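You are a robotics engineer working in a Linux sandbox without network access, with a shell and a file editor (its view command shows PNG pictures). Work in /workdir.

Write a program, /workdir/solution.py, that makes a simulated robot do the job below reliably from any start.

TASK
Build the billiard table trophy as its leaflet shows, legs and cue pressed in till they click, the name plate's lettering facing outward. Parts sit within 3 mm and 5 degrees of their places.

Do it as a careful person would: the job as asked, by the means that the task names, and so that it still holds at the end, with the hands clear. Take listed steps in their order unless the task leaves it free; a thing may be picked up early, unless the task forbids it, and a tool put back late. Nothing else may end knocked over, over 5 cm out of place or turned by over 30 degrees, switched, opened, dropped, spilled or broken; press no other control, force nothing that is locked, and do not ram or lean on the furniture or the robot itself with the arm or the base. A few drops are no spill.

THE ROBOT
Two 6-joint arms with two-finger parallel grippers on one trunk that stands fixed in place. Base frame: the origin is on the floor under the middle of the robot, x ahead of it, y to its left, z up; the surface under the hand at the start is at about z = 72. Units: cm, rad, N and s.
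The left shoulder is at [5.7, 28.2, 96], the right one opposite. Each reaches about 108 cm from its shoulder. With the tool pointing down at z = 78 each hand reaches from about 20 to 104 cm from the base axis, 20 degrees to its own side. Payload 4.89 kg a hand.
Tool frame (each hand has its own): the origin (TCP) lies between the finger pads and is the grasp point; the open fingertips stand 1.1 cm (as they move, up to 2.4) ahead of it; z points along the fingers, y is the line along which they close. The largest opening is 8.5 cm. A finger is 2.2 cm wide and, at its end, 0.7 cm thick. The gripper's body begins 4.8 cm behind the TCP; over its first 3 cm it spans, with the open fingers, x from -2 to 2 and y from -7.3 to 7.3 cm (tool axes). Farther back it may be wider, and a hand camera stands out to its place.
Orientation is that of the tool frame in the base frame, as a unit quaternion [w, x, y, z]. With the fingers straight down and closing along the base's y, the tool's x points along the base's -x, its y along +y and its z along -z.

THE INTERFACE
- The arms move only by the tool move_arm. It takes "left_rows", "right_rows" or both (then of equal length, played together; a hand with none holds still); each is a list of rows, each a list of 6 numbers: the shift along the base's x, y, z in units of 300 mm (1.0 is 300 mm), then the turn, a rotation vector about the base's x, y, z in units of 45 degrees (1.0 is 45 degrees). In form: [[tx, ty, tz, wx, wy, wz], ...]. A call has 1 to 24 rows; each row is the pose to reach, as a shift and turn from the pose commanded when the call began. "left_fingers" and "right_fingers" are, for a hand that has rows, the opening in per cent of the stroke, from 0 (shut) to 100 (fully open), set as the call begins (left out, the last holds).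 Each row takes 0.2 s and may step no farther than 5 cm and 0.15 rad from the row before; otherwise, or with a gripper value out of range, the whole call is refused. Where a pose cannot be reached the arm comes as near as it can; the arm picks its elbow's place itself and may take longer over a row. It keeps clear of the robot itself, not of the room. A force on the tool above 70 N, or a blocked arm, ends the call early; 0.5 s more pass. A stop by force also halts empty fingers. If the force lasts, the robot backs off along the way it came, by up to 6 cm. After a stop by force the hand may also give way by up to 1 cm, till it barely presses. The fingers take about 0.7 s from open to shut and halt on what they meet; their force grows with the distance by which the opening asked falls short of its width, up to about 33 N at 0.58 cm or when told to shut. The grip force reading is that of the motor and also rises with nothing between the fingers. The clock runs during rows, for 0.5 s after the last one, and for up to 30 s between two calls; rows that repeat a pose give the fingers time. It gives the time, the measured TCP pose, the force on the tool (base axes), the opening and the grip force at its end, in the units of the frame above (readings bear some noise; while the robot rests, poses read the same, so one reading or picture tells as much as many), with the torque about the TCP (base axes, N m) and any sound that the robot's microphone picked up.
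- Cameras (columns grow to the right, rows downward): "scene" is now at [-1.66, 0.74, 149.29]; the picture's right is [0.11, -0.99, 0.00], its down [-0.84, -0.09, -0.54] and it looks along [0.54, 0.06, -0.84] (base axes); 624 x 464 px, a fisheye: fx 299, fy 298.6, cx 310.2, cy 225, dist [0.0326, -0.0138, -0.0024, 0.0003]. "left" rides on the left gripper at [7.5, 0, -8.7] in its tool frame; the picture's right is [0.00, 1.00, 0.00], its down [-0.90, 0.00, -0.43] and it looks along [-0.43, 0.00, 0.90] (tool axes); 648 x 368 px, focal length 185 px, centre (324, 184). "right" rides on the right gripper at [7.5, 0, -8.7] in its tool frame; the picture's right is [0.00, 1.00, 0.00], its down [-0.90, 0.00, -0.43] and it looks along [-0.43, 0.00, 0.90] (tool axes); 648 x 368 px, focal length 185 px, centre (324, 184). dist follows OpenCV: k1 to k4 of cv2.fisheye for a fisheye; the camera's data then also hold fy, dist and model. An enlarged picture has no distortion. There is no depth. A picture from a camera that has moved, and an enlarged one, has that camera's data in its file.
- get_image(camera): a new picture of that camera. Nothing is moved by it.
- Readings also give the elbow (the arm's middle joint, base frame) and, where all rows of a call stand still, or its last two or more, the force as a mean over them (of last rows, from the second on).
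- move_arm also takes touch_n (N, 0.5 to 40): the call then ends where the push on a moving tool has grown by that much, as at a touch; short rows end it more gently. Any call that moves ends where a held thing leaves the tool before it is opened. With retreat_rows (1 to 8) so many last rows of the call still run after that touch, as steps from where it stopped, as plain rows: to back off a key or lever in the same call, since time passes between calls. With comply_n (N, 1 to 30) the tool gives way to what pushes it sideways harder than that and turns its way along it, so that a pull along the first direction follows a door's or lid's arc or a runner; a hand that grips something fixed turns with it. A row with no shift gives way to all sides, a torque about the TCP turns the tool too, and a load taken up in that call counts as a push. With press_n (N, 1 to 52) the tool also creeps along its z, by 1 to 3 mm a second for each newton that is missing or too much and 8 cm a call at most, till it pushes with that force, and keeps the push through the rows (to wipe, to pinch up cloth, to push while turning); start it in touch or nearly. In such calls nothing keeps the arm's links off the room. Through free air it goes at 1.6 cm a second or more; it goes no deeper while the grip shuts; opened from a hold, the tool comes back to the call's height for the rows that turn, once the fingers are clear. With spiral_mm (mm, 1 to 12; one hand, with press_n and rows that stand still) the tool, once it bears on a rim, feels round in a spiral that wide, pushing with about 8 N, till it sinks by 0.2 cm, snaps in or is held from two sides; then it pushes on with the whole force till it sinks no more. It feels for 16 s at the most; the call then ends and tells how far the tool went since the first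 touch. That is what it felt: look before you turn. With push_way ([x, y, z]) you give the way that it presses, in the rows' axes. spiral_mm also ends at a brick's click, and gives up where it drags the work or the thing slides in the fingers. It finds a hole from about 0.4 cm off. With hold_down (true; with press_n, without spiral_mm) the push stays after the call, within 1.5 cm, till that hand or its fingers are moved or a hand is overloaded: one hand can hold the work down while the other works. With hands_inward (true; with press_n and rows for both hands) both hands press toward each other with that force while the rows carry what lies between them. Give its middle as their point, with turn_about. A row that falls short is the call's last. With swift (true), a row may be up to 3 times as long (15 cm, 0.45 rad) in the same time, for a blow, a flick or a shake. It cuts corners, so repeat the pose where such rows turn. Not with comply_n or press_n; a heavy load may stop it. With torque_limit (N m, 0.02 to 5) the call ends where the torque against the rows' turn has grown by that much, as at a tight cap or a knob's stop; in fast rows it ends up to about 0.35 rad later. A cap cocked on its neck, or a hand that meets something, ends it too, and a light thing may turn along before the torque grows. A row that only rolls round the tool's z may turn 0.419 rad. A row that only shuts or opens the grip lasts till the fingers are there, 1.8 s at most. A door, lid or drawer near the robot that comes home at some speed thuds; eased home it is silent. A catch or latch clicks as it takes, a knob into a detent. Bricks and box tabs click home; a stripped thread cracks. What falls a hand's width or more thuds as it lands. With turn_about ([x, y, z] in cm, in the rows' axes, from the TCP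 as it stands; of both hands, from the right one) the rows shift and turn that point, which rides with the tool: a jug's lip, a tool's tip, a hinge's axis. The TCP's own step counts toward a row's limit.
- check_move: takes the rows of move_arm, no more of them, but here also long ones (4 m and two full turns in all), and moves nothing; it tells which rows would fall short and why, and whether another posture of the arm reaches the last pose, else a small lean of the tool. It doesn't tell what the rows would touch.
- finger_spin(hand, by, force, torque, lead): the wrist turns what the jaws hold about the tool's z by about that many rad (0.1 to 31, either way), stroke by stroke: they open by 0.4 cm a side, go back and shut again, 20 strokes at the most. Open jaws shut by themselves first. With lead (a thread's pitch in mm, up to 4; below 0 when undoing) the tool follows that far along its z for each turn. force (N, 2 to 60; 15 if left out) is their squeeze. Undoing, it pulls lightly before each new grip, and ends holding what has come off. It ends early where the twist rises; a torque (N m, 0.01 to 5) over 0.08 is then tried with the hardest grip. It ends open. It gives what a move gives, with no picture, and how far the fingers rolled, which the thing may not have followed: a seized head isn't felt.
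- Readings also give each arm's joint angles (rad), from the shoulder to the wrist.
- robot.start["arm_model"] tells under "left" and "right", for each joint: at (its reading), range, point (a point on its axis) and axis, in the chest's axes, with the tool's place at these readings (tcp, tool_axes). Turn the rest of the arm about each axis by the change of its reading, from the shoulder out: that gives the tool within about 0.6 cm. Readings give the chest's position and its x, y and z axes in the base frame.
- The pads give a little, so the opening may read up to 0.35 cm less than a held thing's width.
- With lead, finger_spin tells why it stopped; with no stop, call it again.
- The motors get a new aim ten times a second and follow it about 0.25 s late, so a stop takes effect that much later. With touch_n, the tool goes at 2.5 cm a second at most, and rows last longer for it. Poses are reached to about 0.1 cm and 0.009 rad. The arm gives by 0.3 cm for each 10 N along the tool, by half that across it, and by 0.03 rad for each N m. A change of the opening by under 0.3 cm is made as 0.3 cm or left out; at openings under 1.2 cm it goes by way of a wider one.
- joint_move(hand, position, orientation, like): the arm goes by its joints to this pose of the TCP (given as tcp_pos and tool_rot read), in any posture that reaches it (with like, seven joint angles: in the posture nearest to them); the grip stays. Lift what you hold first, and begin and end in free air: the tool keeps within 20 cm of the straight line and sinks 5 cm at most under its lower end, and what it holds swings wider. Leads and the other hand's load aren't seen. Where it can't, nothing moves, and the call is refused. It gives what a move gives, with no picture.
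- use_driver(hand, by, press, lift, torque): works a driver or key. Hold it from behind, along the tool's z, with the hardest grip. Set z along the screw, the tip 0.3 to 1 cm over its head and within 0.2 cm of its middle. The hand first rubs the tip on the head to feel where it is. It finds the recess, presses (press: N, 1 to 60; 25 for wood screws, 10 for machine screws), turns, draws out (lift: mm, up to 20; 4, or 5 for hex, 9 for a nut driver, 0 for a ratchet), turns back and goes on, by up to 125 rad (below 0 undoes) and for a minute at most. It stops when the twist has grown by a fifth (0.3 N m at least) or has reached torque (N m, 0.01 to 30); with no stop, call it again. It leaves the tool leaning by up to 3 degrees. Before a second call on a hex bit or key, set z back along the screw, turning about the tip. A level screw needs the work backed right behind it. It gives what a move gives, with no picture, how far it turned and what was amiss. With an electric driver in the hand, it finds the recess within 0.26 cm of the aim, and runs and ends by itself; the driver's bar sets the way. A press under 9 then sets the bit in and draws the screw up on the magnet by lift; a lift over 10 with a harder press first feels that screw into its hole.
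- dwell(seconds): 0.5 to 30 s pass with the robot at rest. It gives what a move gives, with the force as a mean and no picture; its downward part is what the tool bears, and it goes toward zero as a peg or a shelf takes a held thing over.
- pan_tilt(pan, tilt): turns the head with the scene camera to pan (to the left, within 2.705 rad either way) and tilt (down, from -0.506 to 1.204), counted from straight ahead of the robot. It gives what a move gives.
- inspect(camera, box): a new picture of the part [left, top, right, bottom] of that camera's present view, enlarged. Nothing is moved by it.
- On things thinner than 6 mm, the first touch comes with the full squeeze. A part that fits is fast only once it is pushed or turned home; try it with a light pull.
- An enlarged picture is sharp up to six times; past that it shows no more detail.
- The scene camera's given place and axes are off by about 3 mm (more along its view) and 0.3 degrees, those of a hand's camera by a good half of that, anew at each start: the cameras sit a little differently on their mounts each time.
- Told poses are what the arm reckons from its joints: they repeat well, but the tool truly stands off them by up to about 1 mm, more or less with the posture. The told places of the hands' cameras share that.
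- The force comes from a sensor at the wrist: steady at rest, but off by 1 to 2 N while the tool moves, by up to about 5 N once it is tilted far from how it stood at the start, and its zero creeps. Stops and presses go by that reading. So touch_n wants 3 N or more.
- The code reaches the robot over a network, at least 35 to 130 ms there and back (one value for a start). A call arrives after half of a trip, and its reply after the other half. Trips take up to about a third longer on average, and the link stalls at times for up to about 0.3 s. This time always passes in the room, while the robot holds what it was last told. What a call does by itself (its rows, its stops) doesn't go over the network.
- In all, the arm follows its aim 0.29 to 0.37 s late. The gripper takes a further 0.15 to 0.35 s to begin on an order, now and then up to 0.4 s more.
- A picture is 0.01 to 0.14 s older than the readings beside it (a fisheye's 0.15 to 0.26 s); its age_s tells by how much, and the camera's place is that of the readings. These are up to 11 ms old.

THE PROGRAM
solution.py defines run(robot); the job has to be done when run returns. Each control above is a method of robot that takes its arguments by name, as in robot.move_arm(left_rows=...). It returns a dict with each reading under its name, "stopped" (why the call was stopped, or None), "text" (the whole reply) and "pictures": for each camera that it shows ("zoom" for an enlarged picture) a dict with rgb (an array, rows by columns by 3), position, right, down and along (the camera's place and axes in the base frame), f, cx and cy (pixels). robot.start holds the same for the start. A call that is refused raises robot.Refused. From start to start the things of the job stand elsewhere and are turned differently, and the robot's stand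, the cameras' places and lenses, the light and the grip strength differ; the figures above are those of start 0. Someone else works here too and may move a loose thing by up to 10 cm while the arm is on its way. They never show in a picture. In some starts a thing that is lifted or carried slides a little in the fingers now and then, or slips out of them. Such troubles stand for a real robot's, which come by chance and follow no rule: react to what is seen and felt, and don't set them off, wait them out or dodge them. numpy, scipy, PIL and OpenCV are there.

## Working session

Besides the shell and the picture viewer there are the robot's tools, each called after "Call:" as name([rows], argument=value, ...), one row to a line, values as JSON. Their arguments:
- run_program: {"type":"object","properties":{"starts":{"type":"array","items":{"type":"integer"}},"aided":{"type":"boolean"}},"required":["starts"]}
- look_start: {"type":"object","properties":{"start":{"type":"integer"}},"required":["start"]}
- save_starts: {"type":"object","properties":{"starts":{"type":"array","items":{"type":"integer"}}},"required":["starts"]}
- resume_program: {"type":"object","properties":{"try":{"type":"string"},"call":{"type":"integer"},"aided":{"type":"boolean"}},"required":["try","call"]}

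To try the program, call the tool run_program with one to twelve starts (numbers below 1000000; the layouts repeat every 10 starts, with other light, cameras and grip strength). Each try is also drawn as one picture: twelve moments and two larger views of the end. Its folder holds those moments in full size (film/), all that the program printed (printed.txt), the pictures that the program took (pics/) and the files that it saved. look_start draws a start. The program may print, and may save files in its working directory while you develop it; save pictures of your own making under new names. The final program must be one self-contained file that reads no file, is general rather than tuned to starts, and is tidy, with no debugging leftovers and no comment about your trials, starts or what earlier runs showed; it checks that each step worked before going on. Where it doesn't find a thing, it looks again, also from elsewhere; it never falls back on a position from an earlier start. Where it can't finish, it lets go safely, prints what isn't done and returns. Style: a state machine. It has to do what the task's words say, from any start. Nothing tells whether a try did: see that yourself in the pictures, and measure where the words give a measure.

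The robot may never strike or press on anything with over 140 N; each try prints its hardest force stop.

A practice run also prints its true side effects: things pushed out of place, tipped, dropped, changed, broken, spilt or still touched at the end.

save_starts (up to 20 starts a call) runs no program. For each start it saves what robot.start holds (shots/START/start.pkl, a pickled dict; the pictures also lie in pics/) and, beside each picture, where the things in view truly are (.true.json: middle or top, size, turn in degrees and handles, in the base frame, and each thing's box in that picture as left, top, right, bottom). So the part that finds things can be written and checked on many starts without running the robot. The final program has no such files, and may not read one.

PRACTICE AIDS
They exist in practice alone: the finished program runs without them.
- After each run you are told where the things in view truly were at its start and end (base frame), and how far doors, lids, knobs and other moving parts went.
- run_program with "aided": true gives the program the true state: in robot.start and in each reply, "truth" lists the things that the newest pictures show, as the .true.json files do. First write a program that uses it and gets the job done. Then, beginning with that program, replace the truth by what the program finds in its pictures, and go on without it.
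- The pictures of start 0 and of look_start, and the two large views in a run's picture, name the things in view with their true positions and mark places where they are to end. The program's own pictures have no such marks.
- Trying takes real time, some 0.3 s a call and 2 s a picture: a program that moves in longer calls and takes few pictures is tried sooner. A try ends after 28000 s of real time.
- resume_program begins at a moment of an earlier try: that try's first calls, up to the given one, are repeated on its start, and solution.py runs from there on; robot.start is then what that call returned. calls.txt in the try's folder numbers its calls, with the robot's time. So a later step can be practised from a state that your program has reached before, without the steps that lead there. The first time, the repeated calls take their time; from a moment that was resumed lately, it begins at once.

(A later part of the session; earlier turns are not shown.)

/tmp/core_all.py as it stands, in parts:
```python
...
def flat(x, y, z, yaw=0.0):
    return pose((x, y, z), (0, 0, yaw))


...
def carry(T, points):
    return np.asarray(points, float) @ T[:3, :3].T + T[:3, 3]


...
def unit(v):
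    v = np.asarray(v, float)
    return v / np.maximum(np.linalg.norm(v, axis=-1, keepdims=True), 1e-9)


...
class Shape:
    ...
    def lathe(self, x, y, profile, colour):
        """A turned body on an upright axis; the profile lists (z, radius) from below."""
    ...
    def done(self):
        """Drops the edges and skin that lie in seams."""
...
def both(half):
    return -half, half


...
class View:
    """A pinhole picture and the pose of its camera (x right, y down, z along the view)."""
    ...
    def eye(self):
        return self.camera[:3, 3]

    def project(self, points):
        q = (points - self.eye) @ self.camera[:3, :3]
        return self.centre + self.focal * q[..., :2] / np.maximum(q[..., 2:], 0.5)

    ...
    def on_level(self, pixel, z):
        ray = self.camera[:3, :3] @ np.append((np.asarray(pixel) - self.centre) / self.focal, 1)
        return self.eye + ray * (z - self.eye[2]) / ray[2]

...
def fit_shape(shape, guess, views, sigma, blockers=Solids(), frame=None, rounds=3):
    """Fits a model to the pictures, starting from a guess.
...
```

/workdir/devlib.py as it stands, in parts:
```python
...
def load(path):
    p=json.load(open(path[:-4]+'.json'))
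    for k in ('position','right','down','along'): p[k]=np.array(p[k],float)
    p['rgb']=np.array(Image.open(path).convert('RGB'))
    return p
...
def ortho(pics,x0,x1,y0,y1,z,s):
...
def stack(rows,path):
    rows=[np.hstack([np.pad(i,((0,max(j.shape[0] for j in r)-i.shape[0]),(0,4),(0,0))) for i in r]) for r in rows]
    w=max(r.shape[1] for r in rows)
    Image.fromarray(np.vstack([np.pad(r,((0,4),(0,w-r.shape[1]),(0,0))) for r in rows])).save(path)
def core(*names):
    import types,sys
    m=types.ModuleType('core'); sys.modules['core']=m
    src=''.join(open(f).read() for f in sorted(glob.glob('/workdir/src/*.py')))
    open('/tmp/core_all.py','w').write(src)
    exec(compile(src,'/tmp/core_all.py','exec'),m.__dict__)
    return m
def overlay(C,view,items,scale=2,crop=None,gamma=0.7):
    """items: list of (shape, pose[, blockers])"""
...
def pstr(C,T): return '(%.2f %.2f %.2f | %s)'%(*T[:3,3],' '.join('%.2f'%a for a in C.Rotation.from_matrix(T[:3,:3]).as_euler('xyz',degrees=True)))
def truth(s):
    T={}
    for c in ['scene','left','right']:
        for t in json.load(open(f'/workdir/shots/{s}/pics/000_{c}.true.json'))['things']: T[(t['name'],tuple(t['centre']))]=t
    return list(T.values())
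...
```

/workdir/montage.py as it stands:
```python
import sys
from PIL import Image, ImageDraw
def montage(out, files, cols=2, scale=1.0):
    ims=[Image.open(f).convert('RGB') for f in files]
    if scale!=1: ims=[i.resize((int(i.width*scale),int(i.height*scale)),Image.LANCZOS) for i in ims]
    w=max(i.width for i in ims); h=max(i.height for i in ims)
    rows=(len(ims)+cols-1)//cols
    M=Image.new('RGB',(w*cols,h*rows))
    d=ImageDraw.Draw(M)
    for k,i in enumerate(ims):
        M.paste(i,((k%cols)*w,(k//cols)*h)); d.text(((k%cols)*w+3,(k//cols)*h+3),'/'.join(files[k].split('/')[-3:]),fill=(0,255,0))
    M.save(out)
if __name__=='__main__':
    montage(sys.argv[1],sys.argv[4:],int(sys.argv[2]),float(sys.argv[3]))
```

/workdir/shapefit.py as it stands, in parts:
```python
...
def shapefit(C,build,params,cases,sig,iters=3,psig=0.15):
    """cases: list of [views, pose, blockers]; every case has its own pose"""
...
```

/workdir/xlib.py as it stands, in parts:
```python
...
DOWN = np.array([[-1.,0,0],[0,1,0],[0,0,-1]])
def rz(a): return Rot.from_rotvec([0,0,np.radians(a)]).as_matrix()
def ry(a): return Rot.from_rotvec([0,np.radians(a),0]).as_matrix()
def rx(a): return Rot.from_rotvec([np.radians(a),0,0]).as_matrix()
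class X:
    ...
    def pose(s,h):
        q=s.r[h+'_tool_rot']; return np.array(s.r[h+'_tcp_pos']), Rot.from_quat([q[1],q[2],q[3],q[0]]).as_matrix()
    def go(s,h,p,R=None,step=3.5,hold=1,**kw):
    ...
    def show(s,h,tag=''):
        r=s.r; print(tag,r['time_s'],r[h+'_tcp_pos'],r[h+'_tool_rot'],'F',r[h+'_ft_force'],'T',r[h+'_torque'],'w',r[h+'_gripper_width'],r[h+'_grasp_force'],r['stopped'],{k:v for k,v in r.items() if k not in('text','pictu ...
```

View /tmp/m.png

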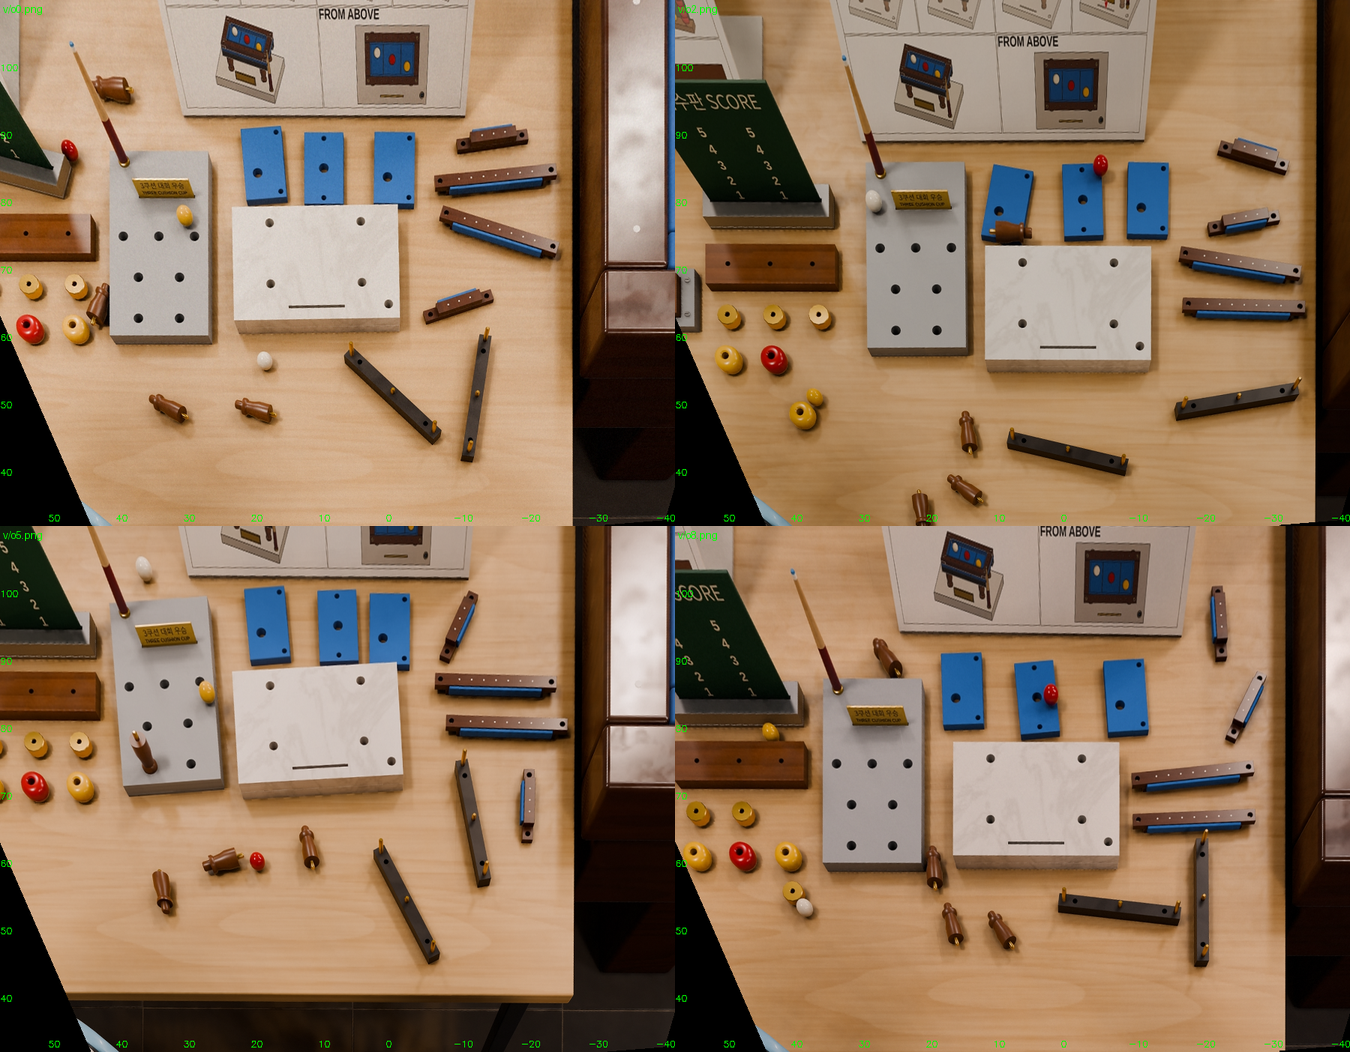

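```bash
cd /workdir && ls runs/005_start2/pics runs/005_start9/pics | grep png | tr '\n' ' '; python3 -c "
from devlib import *
ims=[cv2.resize(load(sorted(glob.glob(f'runs/005_start{s}/pics/*scene.png'))[-1])['rgb'][20:400,60:560],None,fx=1.3,fy=1.3,interpolation=cv2.INTER_CUBIC) for s in (2,5,7,9)]
for im in ims:
    for x in (140,490): cv2.line(im,(int((x-60)*1.3),0),(int((x-60)*1.3),600),(0,255,0))
    for y in (130,365): cv2.line(im,(0,int((y-20)*1.3)),(800,int((y-20)*1.3)),(0,255,0))
stack([ims[:2],ims[2:]],'/tmp/m.png')
" && echo ok
```

```text
000_left.png 000_right.png 000_scene.png 003_scene.png 004_zoom.png 005_zoom.png 006_zoom.png 007_zoom.png 008_zoom.png 009_zoom.png 010_zoom.png 000_left.png 000_right.png 000_scene.png 004_scene.png 005_zoom.png 006_zoom.png 007_zoom.png 008_zoom.png 009_zoom.png 010_zoom.png 011_zoom.png ok
```

View /tmp/m.png

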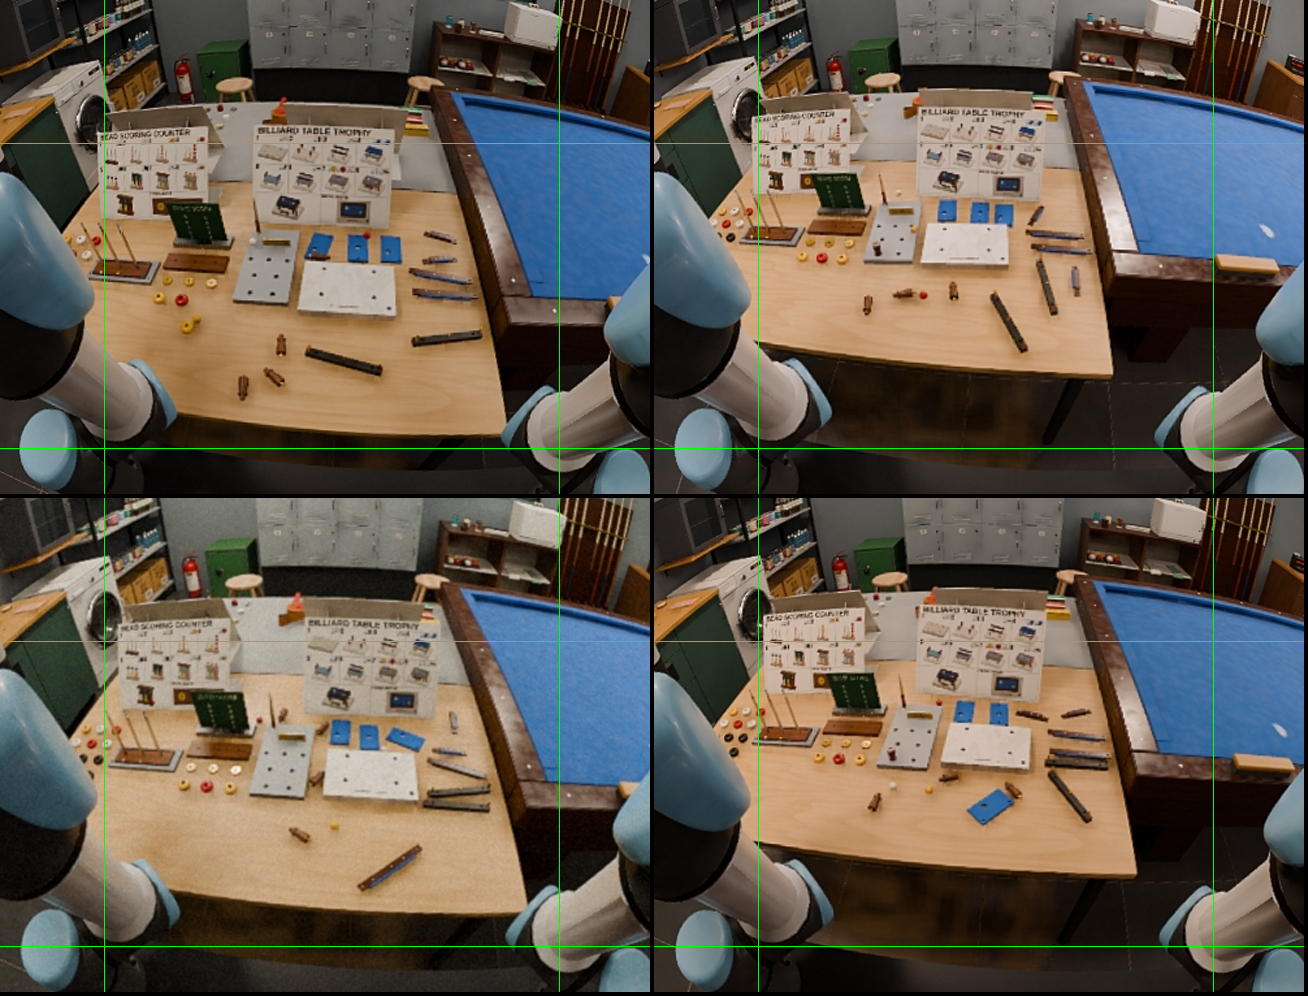

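```bash
cd /workdir && python3 -c "
from devlib import *
for t in truth(2): print(t['name'],t['centre'],t['yaw'])
"; cat > exp.py <<'E'
def run(robot):
    x=X(robot)
    x.go('left',[40,62,112],DOWN); x.go('right',[40,-62,112],DOWN)
    robot.pan_tilt(pan=0.08,tilt=0.82)
    for b in (128,240):
        for a in (150,258,366): robot.inspect(camera='scene',box=[a,b,a+120,b+120])
    robot.inspect(camera='scene',box=[250,90,390,230])
    # leaflet from the right side
    x.go('right',[70,-30,105],DOWN)
    x.go('right',[88,-30,105],rx(20)@rz(90)@DOWN)
    robot.get_image(camera='right')
    x.go('right',[40,-62,112],DOWN)
    x.go('left',[60,25,100],DOWN)
    for p,R in (([74,27,84],ry(-35)@DOWN),([80,18,88],rx(30)@rz(90)@DOWN),([83,27.5,91],DOWN),([70,42,86],ry(-20)@DOWN)):
        x.go('left',np.array(p)+[0,0,95-p[2]],R); x.go('left',p,R); x.show('left')
        robot.get_image(camera='left')
        for P in ([84,27.5,76],[84,27.5,84]):
            pp,RR=x.pose('left')
            q=RR.T@(np.array(P,float)-pp)-np.array([7.5,0,-8.7])
            z=q@[-.43,0,.903]; u=324+185*q[1]/z; v=184+185*(q@[-.903,0,-.43])/z
            l=int(np.clip(u-108,0,648-216)); t=int(np.clip(v-61,0,368-122))
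            robot.inspect(camera='left',box=[l,t,l+216,t+122])
        x.go('left',np.array(p)+[0,0,95-p[2]],R)
E
cat xlib.py exp.py > solution.py
```

```text
marble trophy plinth [63.2, -0.3, 73.3] -90.0
pinned trophy beam [42.4, -0.3, 73.9] -103.0
end slate [79.3, 8.7, 72.4] -100.0
short cushion rail [76.8, -26.4, 72.7] 10.0
long cushion rail [63.8, -26.2, 72.7] -91.0
pinned trophy beam [50.2, -25.2, 73.9] -80.0
end slate [80.1, -12.1, 72.4] -91.0
short cushion rail [86.9, -27.9, 72.7] 164.0
long cushion rail [70.1, -25.6, 72.7] -99.0
middle slate [79.8, -2.5, 72.4] -88.0
white trophy ball [77.4, 27.7, 74.9] 39.0
red trophy ball [83.6, -5.0, 74.0] 117.0
brass name plate [77.6, 20.8, 74.3] -90.0
turned trophy leg [73.9, 8.1, 74.0] -96.0
turned trophy leg [36.9, 14.7, 73.1] 136.0
turned trophy leg [45.2, 14.4, 73.1] 90.0
```

Call:
run_program(starts=[2])

```text
start 2: the program ran to its end; ended at 49 s after 39 calls; force stops 0; side effects: none; picture: runs/008_start2/film.png
truly, at the start (base frame, cm): marble trophy plinth middle [63.2, -0.3, 73.3], turned -90.0 degrees; pinned trophy beam middle [42.4, -0.3, 73.9], turned -103.0 degrees; end slate middle [79.3, 8.7, 72.4], turned -100.0 degrees; short cushion rail middle [76.8, -26.4, 72.7], turned 10.0 degrees; long cushion rail middle [63.8, -26.2, 72.7], turned -91.0 degrees; pinned trophy beam middle [50.2, -25.2, 73.9], turned -80.0 degrees; end slate middle [80.1, -12.1, 72.4], turned -91.0 degrees; short cushion rail middle [86.9, -27.9, 72.7], turned 164.0 degrees; long cushion rail middle [70.1, -25.6, 72.7], turned -99.0 degrees; middle slate middle [79.8, -2.5, 72.4], turned -88.0 degrees; white trophy ball middle [77.4, 27.7, 74.9], turned 39.0 degrees; red trophy ball middle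 [83.6, -5.0, 74.0], turned 117.0 degrees; brass name plate middle [77.6, 20.8, 74.3], turned -90.0 degrees; turned trophy leg middle [73.9, 8.1, 74.0], turned -96.0 degrees; turned trophy leg middle [36.9, 14.7, 73.1], turned 136.0 degrees; turned trophy leg middle [45.2, 14.4, 73.1], turned 90.0 degrees
truly, at the end (base frame, cm): marble trophy plinth middle [63.2, -0.3, 73.3], turned -90.0 degrees; pinned trophy beam middle [42.4, -0.3, 73.9], turned -103.0 degrees; end slate middle [79.3, 8.7, 72.4], turned -100.0 degrees; short cushion rail middle [76.8, -26.4, 72.7], turned 10.0 degrees; long cushion rail middle [63.8, -26.2, 72.7], turned -91.0 degrees; pinned trophy beam middle [50.2, -25.2, 73.9], turned -80.0 degrees; end slate middle [80.1, -12.1, 72.4], turned -91.0 degrees; short cushion rail middle [86.9, -27.9, 72.7], turned 164.0 degrees; long cushion rail middle [70.1, -25.6, 72.7], turned -99.0 degrees; middle slate middle [79.8, -2.5, 72.4], turned -88.0 degrees; white trophy ball middle [77.4, 27.7, 74.9], turned 39.0 degrees; red trophy ball middle [83.6, -5.0, 74.0], turned 117.0 degrees; brass name plate middle [77.6, 20.8, 74.3], turned -90.0 degrees; turned trophy leg middle [73.9, 8.1, 74.0], turned -96.0 degrees; turned trophy leg middle [36.9, 14.7, 73.1], turned 136.0 degrees; turned trophy leg middle [45.2, 14.4, 73.1], turned 90.0 degrees
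 27.7 [74.04, 26.96, 83.97] [0.301, 0.001, 0.953, -0.002] F [0.0, 0.0, -1.2] T [0.02, -0.14, 0.05] w 8.52 0.0 None {}
 34.7 [80.03, 18.0, 87.99] [-0.181, 0.684, -0.683, -0.182] F [-0.8, -0.9, -0.4] T [0.14, -0.06, 0.02] w 8.52 0.0 None {}
 41.5 [83.04, 27.48, 91.05] [-0.001, 0.002, 1.0, -0.002] F [-0.4, -0.2, -0.1] T [0.05, -0.06, 0.01] w 8.52 0.0 None {}
 46.7 [70.01, 41.95, 85.99] [0.173, 0.0, 0.985, 0.002] F [-0.3, 0.3, -0.9] T [-0.03, -0.11, -0.01] w 8.52 0.1 None {}
```

```bash
cd /workdir && ls runs/008_start2/pics | grep png | tr '\n' ' '; P=runs/008_start2/pics; python3 montage.py /tmp/m.png 2 1 $(ls $P/*.png | tail -13 | sed -n '1p;2p;3p;4p;6p;7p;9p;11p')
```

```text
000_left.png 000_right.png 000_scene.png 005_zoom.png 006_zoom.png 007_zoom.png 008_zoom.png 009_zoom.png 010_zoom.png 011_zoom.png 015_right.png 022_left.png 023_zoom.png 024_zoom.png 029_left.png 030_zoom.png 031_zoom.png 036_left.png 037_zoom.png 038_zoom.png 043_left.png 044_zoom.png 045_zoom.png 
```

View /tmp/m.png

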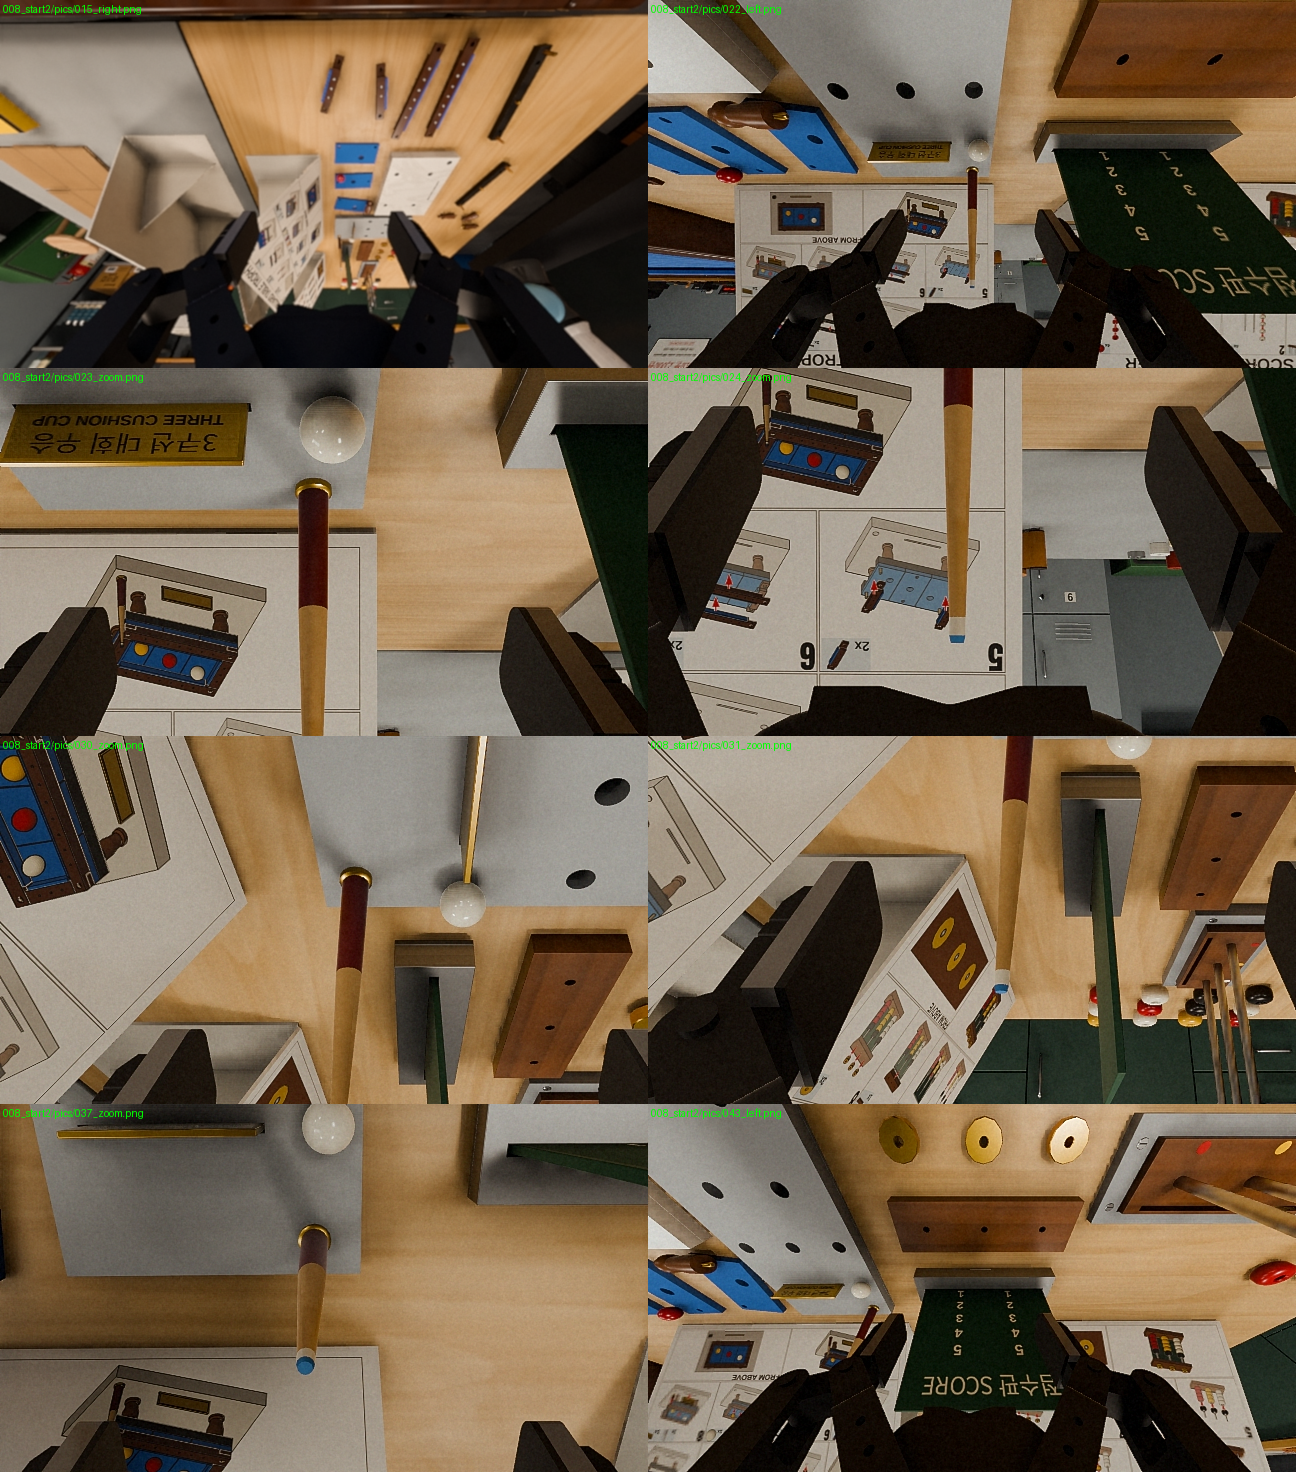

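```bash
cd /workdir && cat > t6.py <<'E'
from devlib import *
from shapefit import shapefit
C=core()
P='runs/008_start2/pics/'
V={n:C.View(load(glob.glob(P+'%03d_*.png'%n)[0])) for n in (5,6,7,8,9,10,11,15,22,23,24,29,30,31,36,37,38,43,44,45)}
def tri(*obs):
    A=np.zeros((3,3)); b=np.zeros(3)
    for n,u,v in obs:
        w=V[n]; d=C.unit(w.on_level((u,v),0)-w.eye); M=np.eye(3)-np.outer(d,d); A+=M; b+=M@w.eye
    p=np.linalg.solve(A,b); return np.round(p,2),[np.round(V[n].project(p)-(u,v),1) for n,u,v in obs]
if __name__=='__main__':
    print('tip',tri((24,309,642-368),(31,354,990-736),(37,305,1365-1104)))
    print('collar',tri((23,313,488-368),(30,355,876-736),(37,314,1236-1104)))
    print('joint',tri((23,313,607-368),(30,348,967-736),(24,310,404-368)))
    print('leaf bottom left',V[23].on_level((376,533-368),72.2),V[30].on_level((246,902-736),72.2),V[37].on_level((379,1348-1104),72.2))
    print('leaf bottom right',V[22].on_level((737-648,184),72.2),V[15].on_level((317,156),72.2),'foot end',V[15].on_level((248,156),72.2))
    print('board top',tri((43,895-648,1409-1104),(22,1068-648,291),(31,1110-648,1103-736)))
    stack([[V[11].image.astype(np.uint8)]],'/tmp/m.png')
E
python3 t6.py
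```

```text
tip (array([82.46, 26.99, 86.69]), [array([ 0.4, -0.8]), array([ 3.1, -0.9]), array([-0.6,  4.4])])
collar (array([82.43, 26.98, 73.58]), [array([ 0.1, -0.7]), array([ 4.2, -0.5]), array([0. , 4.8])])
joint (array([82.64, 26.98, 78.85]), [array([-0.1, -1. ]), array([-0.1,  0.3]), array([-0.1,  0.7])])
leaf bottom left [88.84839259 30.32739294 72.2       ] [88.96955329 30.57314788 72.2       ] [88.80435752 30.45418936 72.2       ]
leaf bottom right [ 88.82168114 -11.15321458  72.2       ] [ 89.84691755 -10.97763083  72.2       ] foot end [107.66557266 -11.06428776  72.2       ]
board top (array([78.87, 34.82, 88.02]), [array([-6.1,  3.7]), array([12.8, 18.1]), array([ -8.4, -36.3])])
```

View /tmp/m.png

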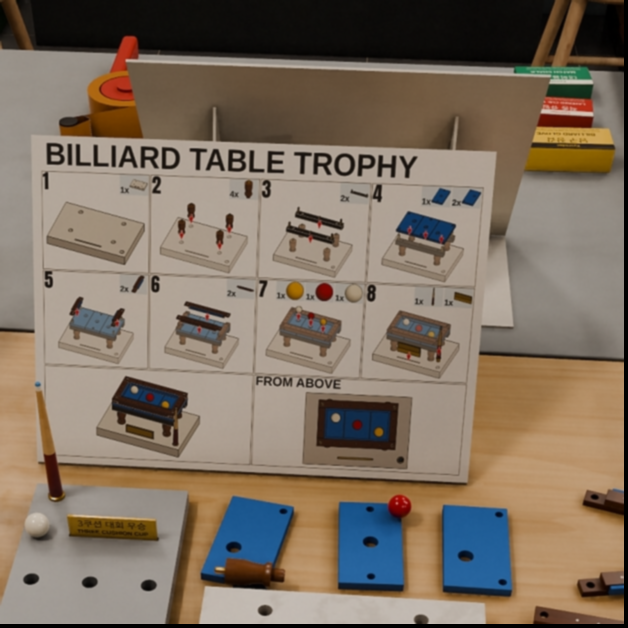

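```bash
cd /workdir && cat > t7.py <<'E'
from t6 import *
w=V[11]
bl,br=w.on_level((37,463),72.3),w.on_level((468,481),72.3); print(bl,br)
for z in (96,98,99,100,101,102): 
    a,b=w.on_level((32,135),z),w.on_level((497,152),z); print(z,a,b,np.linalg.norm(a-b),np.linalg.norm(bl-br))
Sh=C.Shape
def cue(rc=.7,hc=.2,r0=.55,z1=5.2,r1=.47,z2=12.2,r2=.26,z3=12.7,z4=12.9):
    s=Sh(0.3).lathe(0,0,[(0,rc),(hc,rc)],C.BRASS).lathe(0,0,[(hc,r0),(z1,r1)],C.RED).lathe(0,0,[(z1,r1),(z2,r2)],C.BENCH)
    return s.lathe(0,0,[(z2,r2),(z3,r2)],C.PALE).lathe(0,0,[(z3,r2),(z4,r2)],C.BLUE).done()
def hold(hx=7.18,hy=13.48,top=1.8):
    return C.SHAPES['holder']
f=C.fit_shape(C.SHAPES['holder'],C.flat(70.8,22.2,72,-np.pi/2),[V[n] for n in (22,23,30,37,43,29,36)],[.5,.5,.2,.003,.003,.03]); print('holder',pstr(C,f.pose),f.quality)
print(C.carry(C.inv(f.pose),[[82.45,27,73.8],[77.6,20.8,74.3]]))
cases=[[[V[23],V[24]],C.flat(82.45,27,73.65)],[[V[30],V[31]],C.flat(82.45,27,73.65)],[[V[37]],C.flat(82.45,27,73.65)]]
p=shapefit(C,cue,dict(rc=.7,hc=.2,r0=.55,z1=5.2,r1=.47,z2=12.2,r2=.26,z3=12.7,z4=12.9),cases,[.15,.15,.03,.004,.004,0],iters=5,psig=.3)
sh=cue(**p); rows=[]
for c in cases:
    f=C.fit_shape(sh,c[1],c[0],[.15,.15,.03,.004,.004,0]); print(pstr(C,f.pose),f.quality)
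    rows+=[overlay(C,v,[(sh,f.pose)],2,12) for v in c[0]]
def board(hx=9.45,hy=2.4,h=1.95,bx=7.7,by=.2,top=16.2):
    return Sh(0.5).box(C.both(hx),C.both(hy),(0,h),C.PALE).box(C.both(bx),C.both(by),(h,top),C.GREEN).done()
cases=[[[V[n] for n in (22,23,29,30,31,36,37,43)],C.flat(78.8,43,71.9,-np.pi/2)]]
p=shapefit(C,board,dict(hx=9.45,hy=2.4,h=1.95,bx=7.7,by=.2,top=16.2),cases,[1,1,.05,.003,.003,.05],iters=5,psig=.4)
sh=board(**p); f=C.fit_shape(sh,cases[0][1],cases[0][0],[1,1,.05,.003,.003,.05]);print(pstr(C,f.pose),f.quality)
stack([rows+[overlay(C,V[n],[(sh,f.pose)],2,12) for n in (43,31)]],'/tmp/m.png')
E
python3 t7.py
```

```text
[88.97465219 30.38626648 72.3       ] [ 89.68024754 -11.69528957  72.3       ]
96 [108.9008055   31.76206218  96.        ] [109.04365051 -12.15625389  96.        ] 43.91854837177894 42.08747110395724
98 [104.88905869  30.62247733  98.        ] [105.0266732  -11.68769827  98.        ] 42.31039940173944 42.08747110395724
99 [102.88318528  30.05268491  99.        ] [103.01818454 -11.45342046  99.        ] 41.50632491671968 42.08747110395724
100 [100.87731188  29.48289249 100.        ] [101.00969588 -11.21914265 100.        ] 40.70225043169992 42.08747110395724
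101 [ 98.87143847  28.91310006 101.        ] [ 99.00120722 -10.98486485 101.        ] 39.898175946680176 42.08747110395724
102 [ 96.86556506  28.34330764 102.        ] [ 96.99271856 -10.75058704 102.        ] 39.09410146166042 42.08747110395724
holder (70.57 21.90 71.90 | -0.10 0.02 -89.65) 0.8395839438342309
[[-5.02328297 11.91029102  1.91809462]
 [ 1.14650453  7.02130643  2.41211064]]
q 0.676 rc=0.712(15) hc=0.167(44) r0=0.546(15) z1=5.202(48) r1=0.508(7) z2=12.207(32) r2=0.252(5) z3=12.726(35) z4=12.900(24)
  z [73.62 73.68 73.65]
(82.34 27.04 73.62 | 0.23 0.00 0.00) 0.5635158896952898
(82.53 26.94 73.68 | -0.04 0.29 -0.00) 0.6860727133125366
(82.40 27.05 73.65 | 0.26 0.27 0.00) 0.8195068141980626
q 0.574 hx=9.474(25) hy=2.433(11) h=1.949(32) bx=7.713(26) by=0.198(11) top=16.263(35)
  z [71.79]
(78.44 43.47 71.82 | 0.25 0.06 -90.36) 0.5627915724879435
```

View /tmp/m.png

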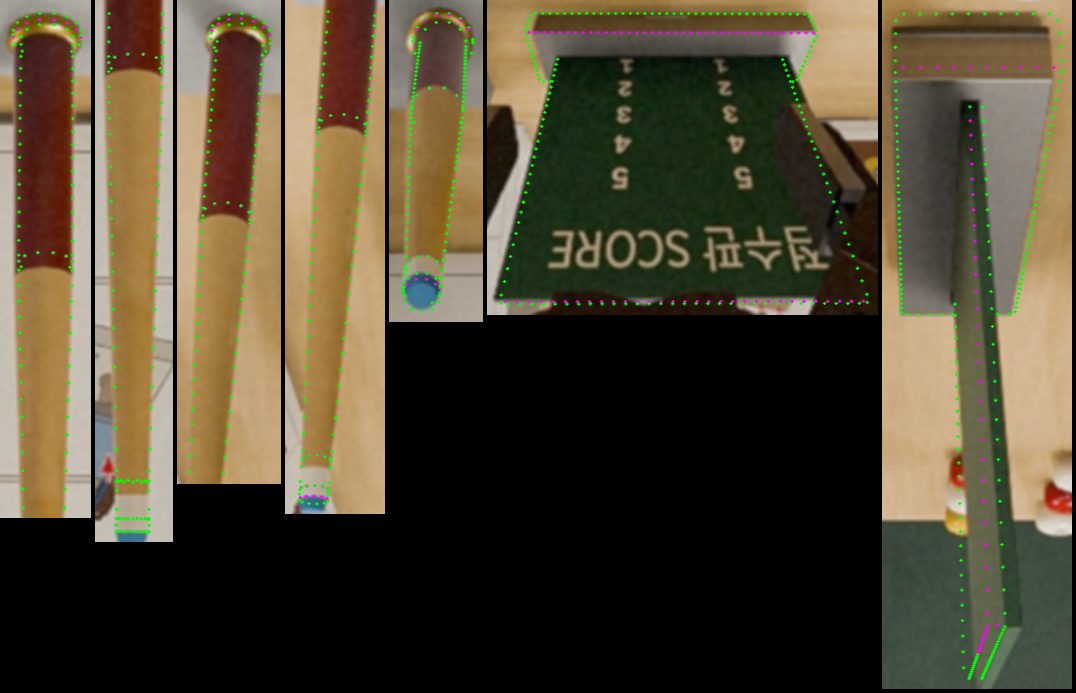

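```bash
cd /workdir && cat t5.py
python3 -c "import sklearn" ; python3 -c "
import numpy as np; a=np.load('/tmp/col.npy'); print(a.shape,a[:2])"
```

```text
from shapefit import *
C=core(); deg=np.radians; both=C.both; Shape=C.Shape; pin=C.pin
from core import BENCH, BLUE, WOOD, BLACK, BRASS, PALE, RED, GREEN
V=lambda n: C.View(load(f'runs/006_start9/pics/{n:03d}_zoom.png'))
S={s:[C.View(load(f)) for f in sorted(glob.glob(f'runs/005_start{s}/pics/*zoom.png'))] for s in (2,4,6,7)}
def best(s,P): return min(S[s][1:],key=lambda v:np.abs(v.project(np.array(P,float))-312).max())
sig=np.array([.8,.8,.03,deg(.1),deg(.1),deg(2)])
ims=[]
def run(build,P,G,sig=sig,psig=.5,wide=False):
    cases=[[[S[s][0] if wide else best(s,(x,y,74))],C.flat(x,y,72,deg(a))] for s,x,y,a in G]
    for k in range(2):
        P=shapefit(C,build,P,cases,sig,psig=psig)
    c=cases[1%len(cases)]; f=C.fit_shape(build(**P),c[1],c[0],sig); print(pstr(C,f.pose)); ims.append(overlay(C,c[0][0],[(build(**P),f.pose)],2,15))
run(lambda a,b,h: Shape(.5).box(both(a),both(b),(0,h),WOOD).done(),dict(a=9.5,b=2.8,h=1.4),[(2,70,43,-90),(4,78.8,43,-90),(6,74.3,43,-90),(7,74.3,37.2,-90)])
run(lambda a,b,h,w,t: Shape(.5).box(both(a),both(b),(0,h),PALE).box(both(w),both(.15),(h,t),GREEN).done(),dict(a=9.5,b=2.4,h=2,w=7.7,t=16.2),[(4,87.7,43,-90),(7,83.3,37.2,-90),(6,83.3,43,-90)])
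run(lambda r,h,r2,h2: Shape(.25).lathe(0,0,[(0,r2),(h2,r),(h-h2,r),(h,r2)],BRASS).spot(0,0,h,.45,BRASS).done(),dict(r=1.8,h=2,r2=1.2,h2=.65),[(4,65,43,0),(4,65,36.2,0),(6,60.5,43,0),(7,60.5,37.2,0),(7,60.5,30.5,0)])
run(lambda r,h: Shape(.25).lathe(0,0,[(0,r),(h,r)],BRASS).spot(0,0,h,.35,BRASS).done(),dict(r=1.4,h=1),[(4,71.7,43,0),(4,71.7,36.2,0),(6,67.2,43,0),(7,67.2,37.2,0),(7,67.2,30.5,0)])
run(lambda a,l,lean: Shape(1.).box(both(a),(0,.3),(0,l),PALE,C.pose(turn=(-lean/3,0,0))).done(),dict(a=21,l=33,lean=.9),[(2,89.7,10.3-10.3+10,-90),(4,97.2,-2,-89),(6,94,-2,-90),(7,94.2,-6.3,-88)],wide=True)
def holder(a,b,hx,y1,y2,bx,y3,r):
    s=Shape(.4).box(both(a),both(b),(0,1.8),PALE)
    for x,y in [(hx,y1),(-hx,y1),(hx,y2),(-hx,y2),(bx,y3),(0,y3),(-bx,y3)]: s.spot(x,y,1.8,r,PALE)
    return s.done()
run(holder,dict(a=7.2,b=13.5,hx=3,y1=-11,y2=-5,bx=5.2,y3=1,r=.65),[(2,70.7,21.8,-90),(4,77.8,23.6,-90),(6,72.8,23.5,-90),(7,72.8,18.5,-90)])
stack([ims[:4],ims[4:]],'v/a.png')
(25024, 4) [[1.08640802 1.29734266 1.61936855 5.        ]
 [1.07353222 1.2799567  1.59791148 5.        ]]Traceback (most recent call last):
  File "<string>", line 1, in <module>
    import sklearn
ModuleNotFoundError: No module named 'sklearn'
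```

```bash
cd /workdir && cat > t8.py <<'E'
from devlib import *
P='runs/008_start2/pics/'
pics=[load(glob.glob(P+'%03d_*.png'%n)[0]) for n in (5,6,7,8,9,10)]
o=ortho(pics,15,125,-55,90,73,7)
for k in range(20,125,10): cv2.putText(o,str(k),(0,(125-k)*7),0,.4,(0,255,0)); cv2.line(o,(0,(125-k)*7),(400,(125-k)*7),(0,255,0))
for k in range(-50,90,10): cv2.putText(o,str(k),((90-k)*7,760),0,.4,(0,255,0)); cv2.line(o,((90-k)*7,0),((90-k)*7,770*(k>40)),(0,255,0))
stack([[o]],'/tmp/m.png')
a=np.load('/tmp/col.npy'); print(np.bincount(a[:,3].astype(int)))
for p in pics: print(p['f'],p['cx'],p['rgb'].shape)
E
python3 t8.py
```

```text
[7790 5400 3305 2232 1939 2231  224    0  763 1140]
1312.7 801.5 (624, 624, 3)
1484.3 270.4 (624, 624, 3)
1258.3 -237.9 (624, 624, 3)
1251.5 793.2 (624, 624, 3)
1418.0 270.6 (624, 624, 3)
1191.7 -224.9 (624, 624, 3)
```

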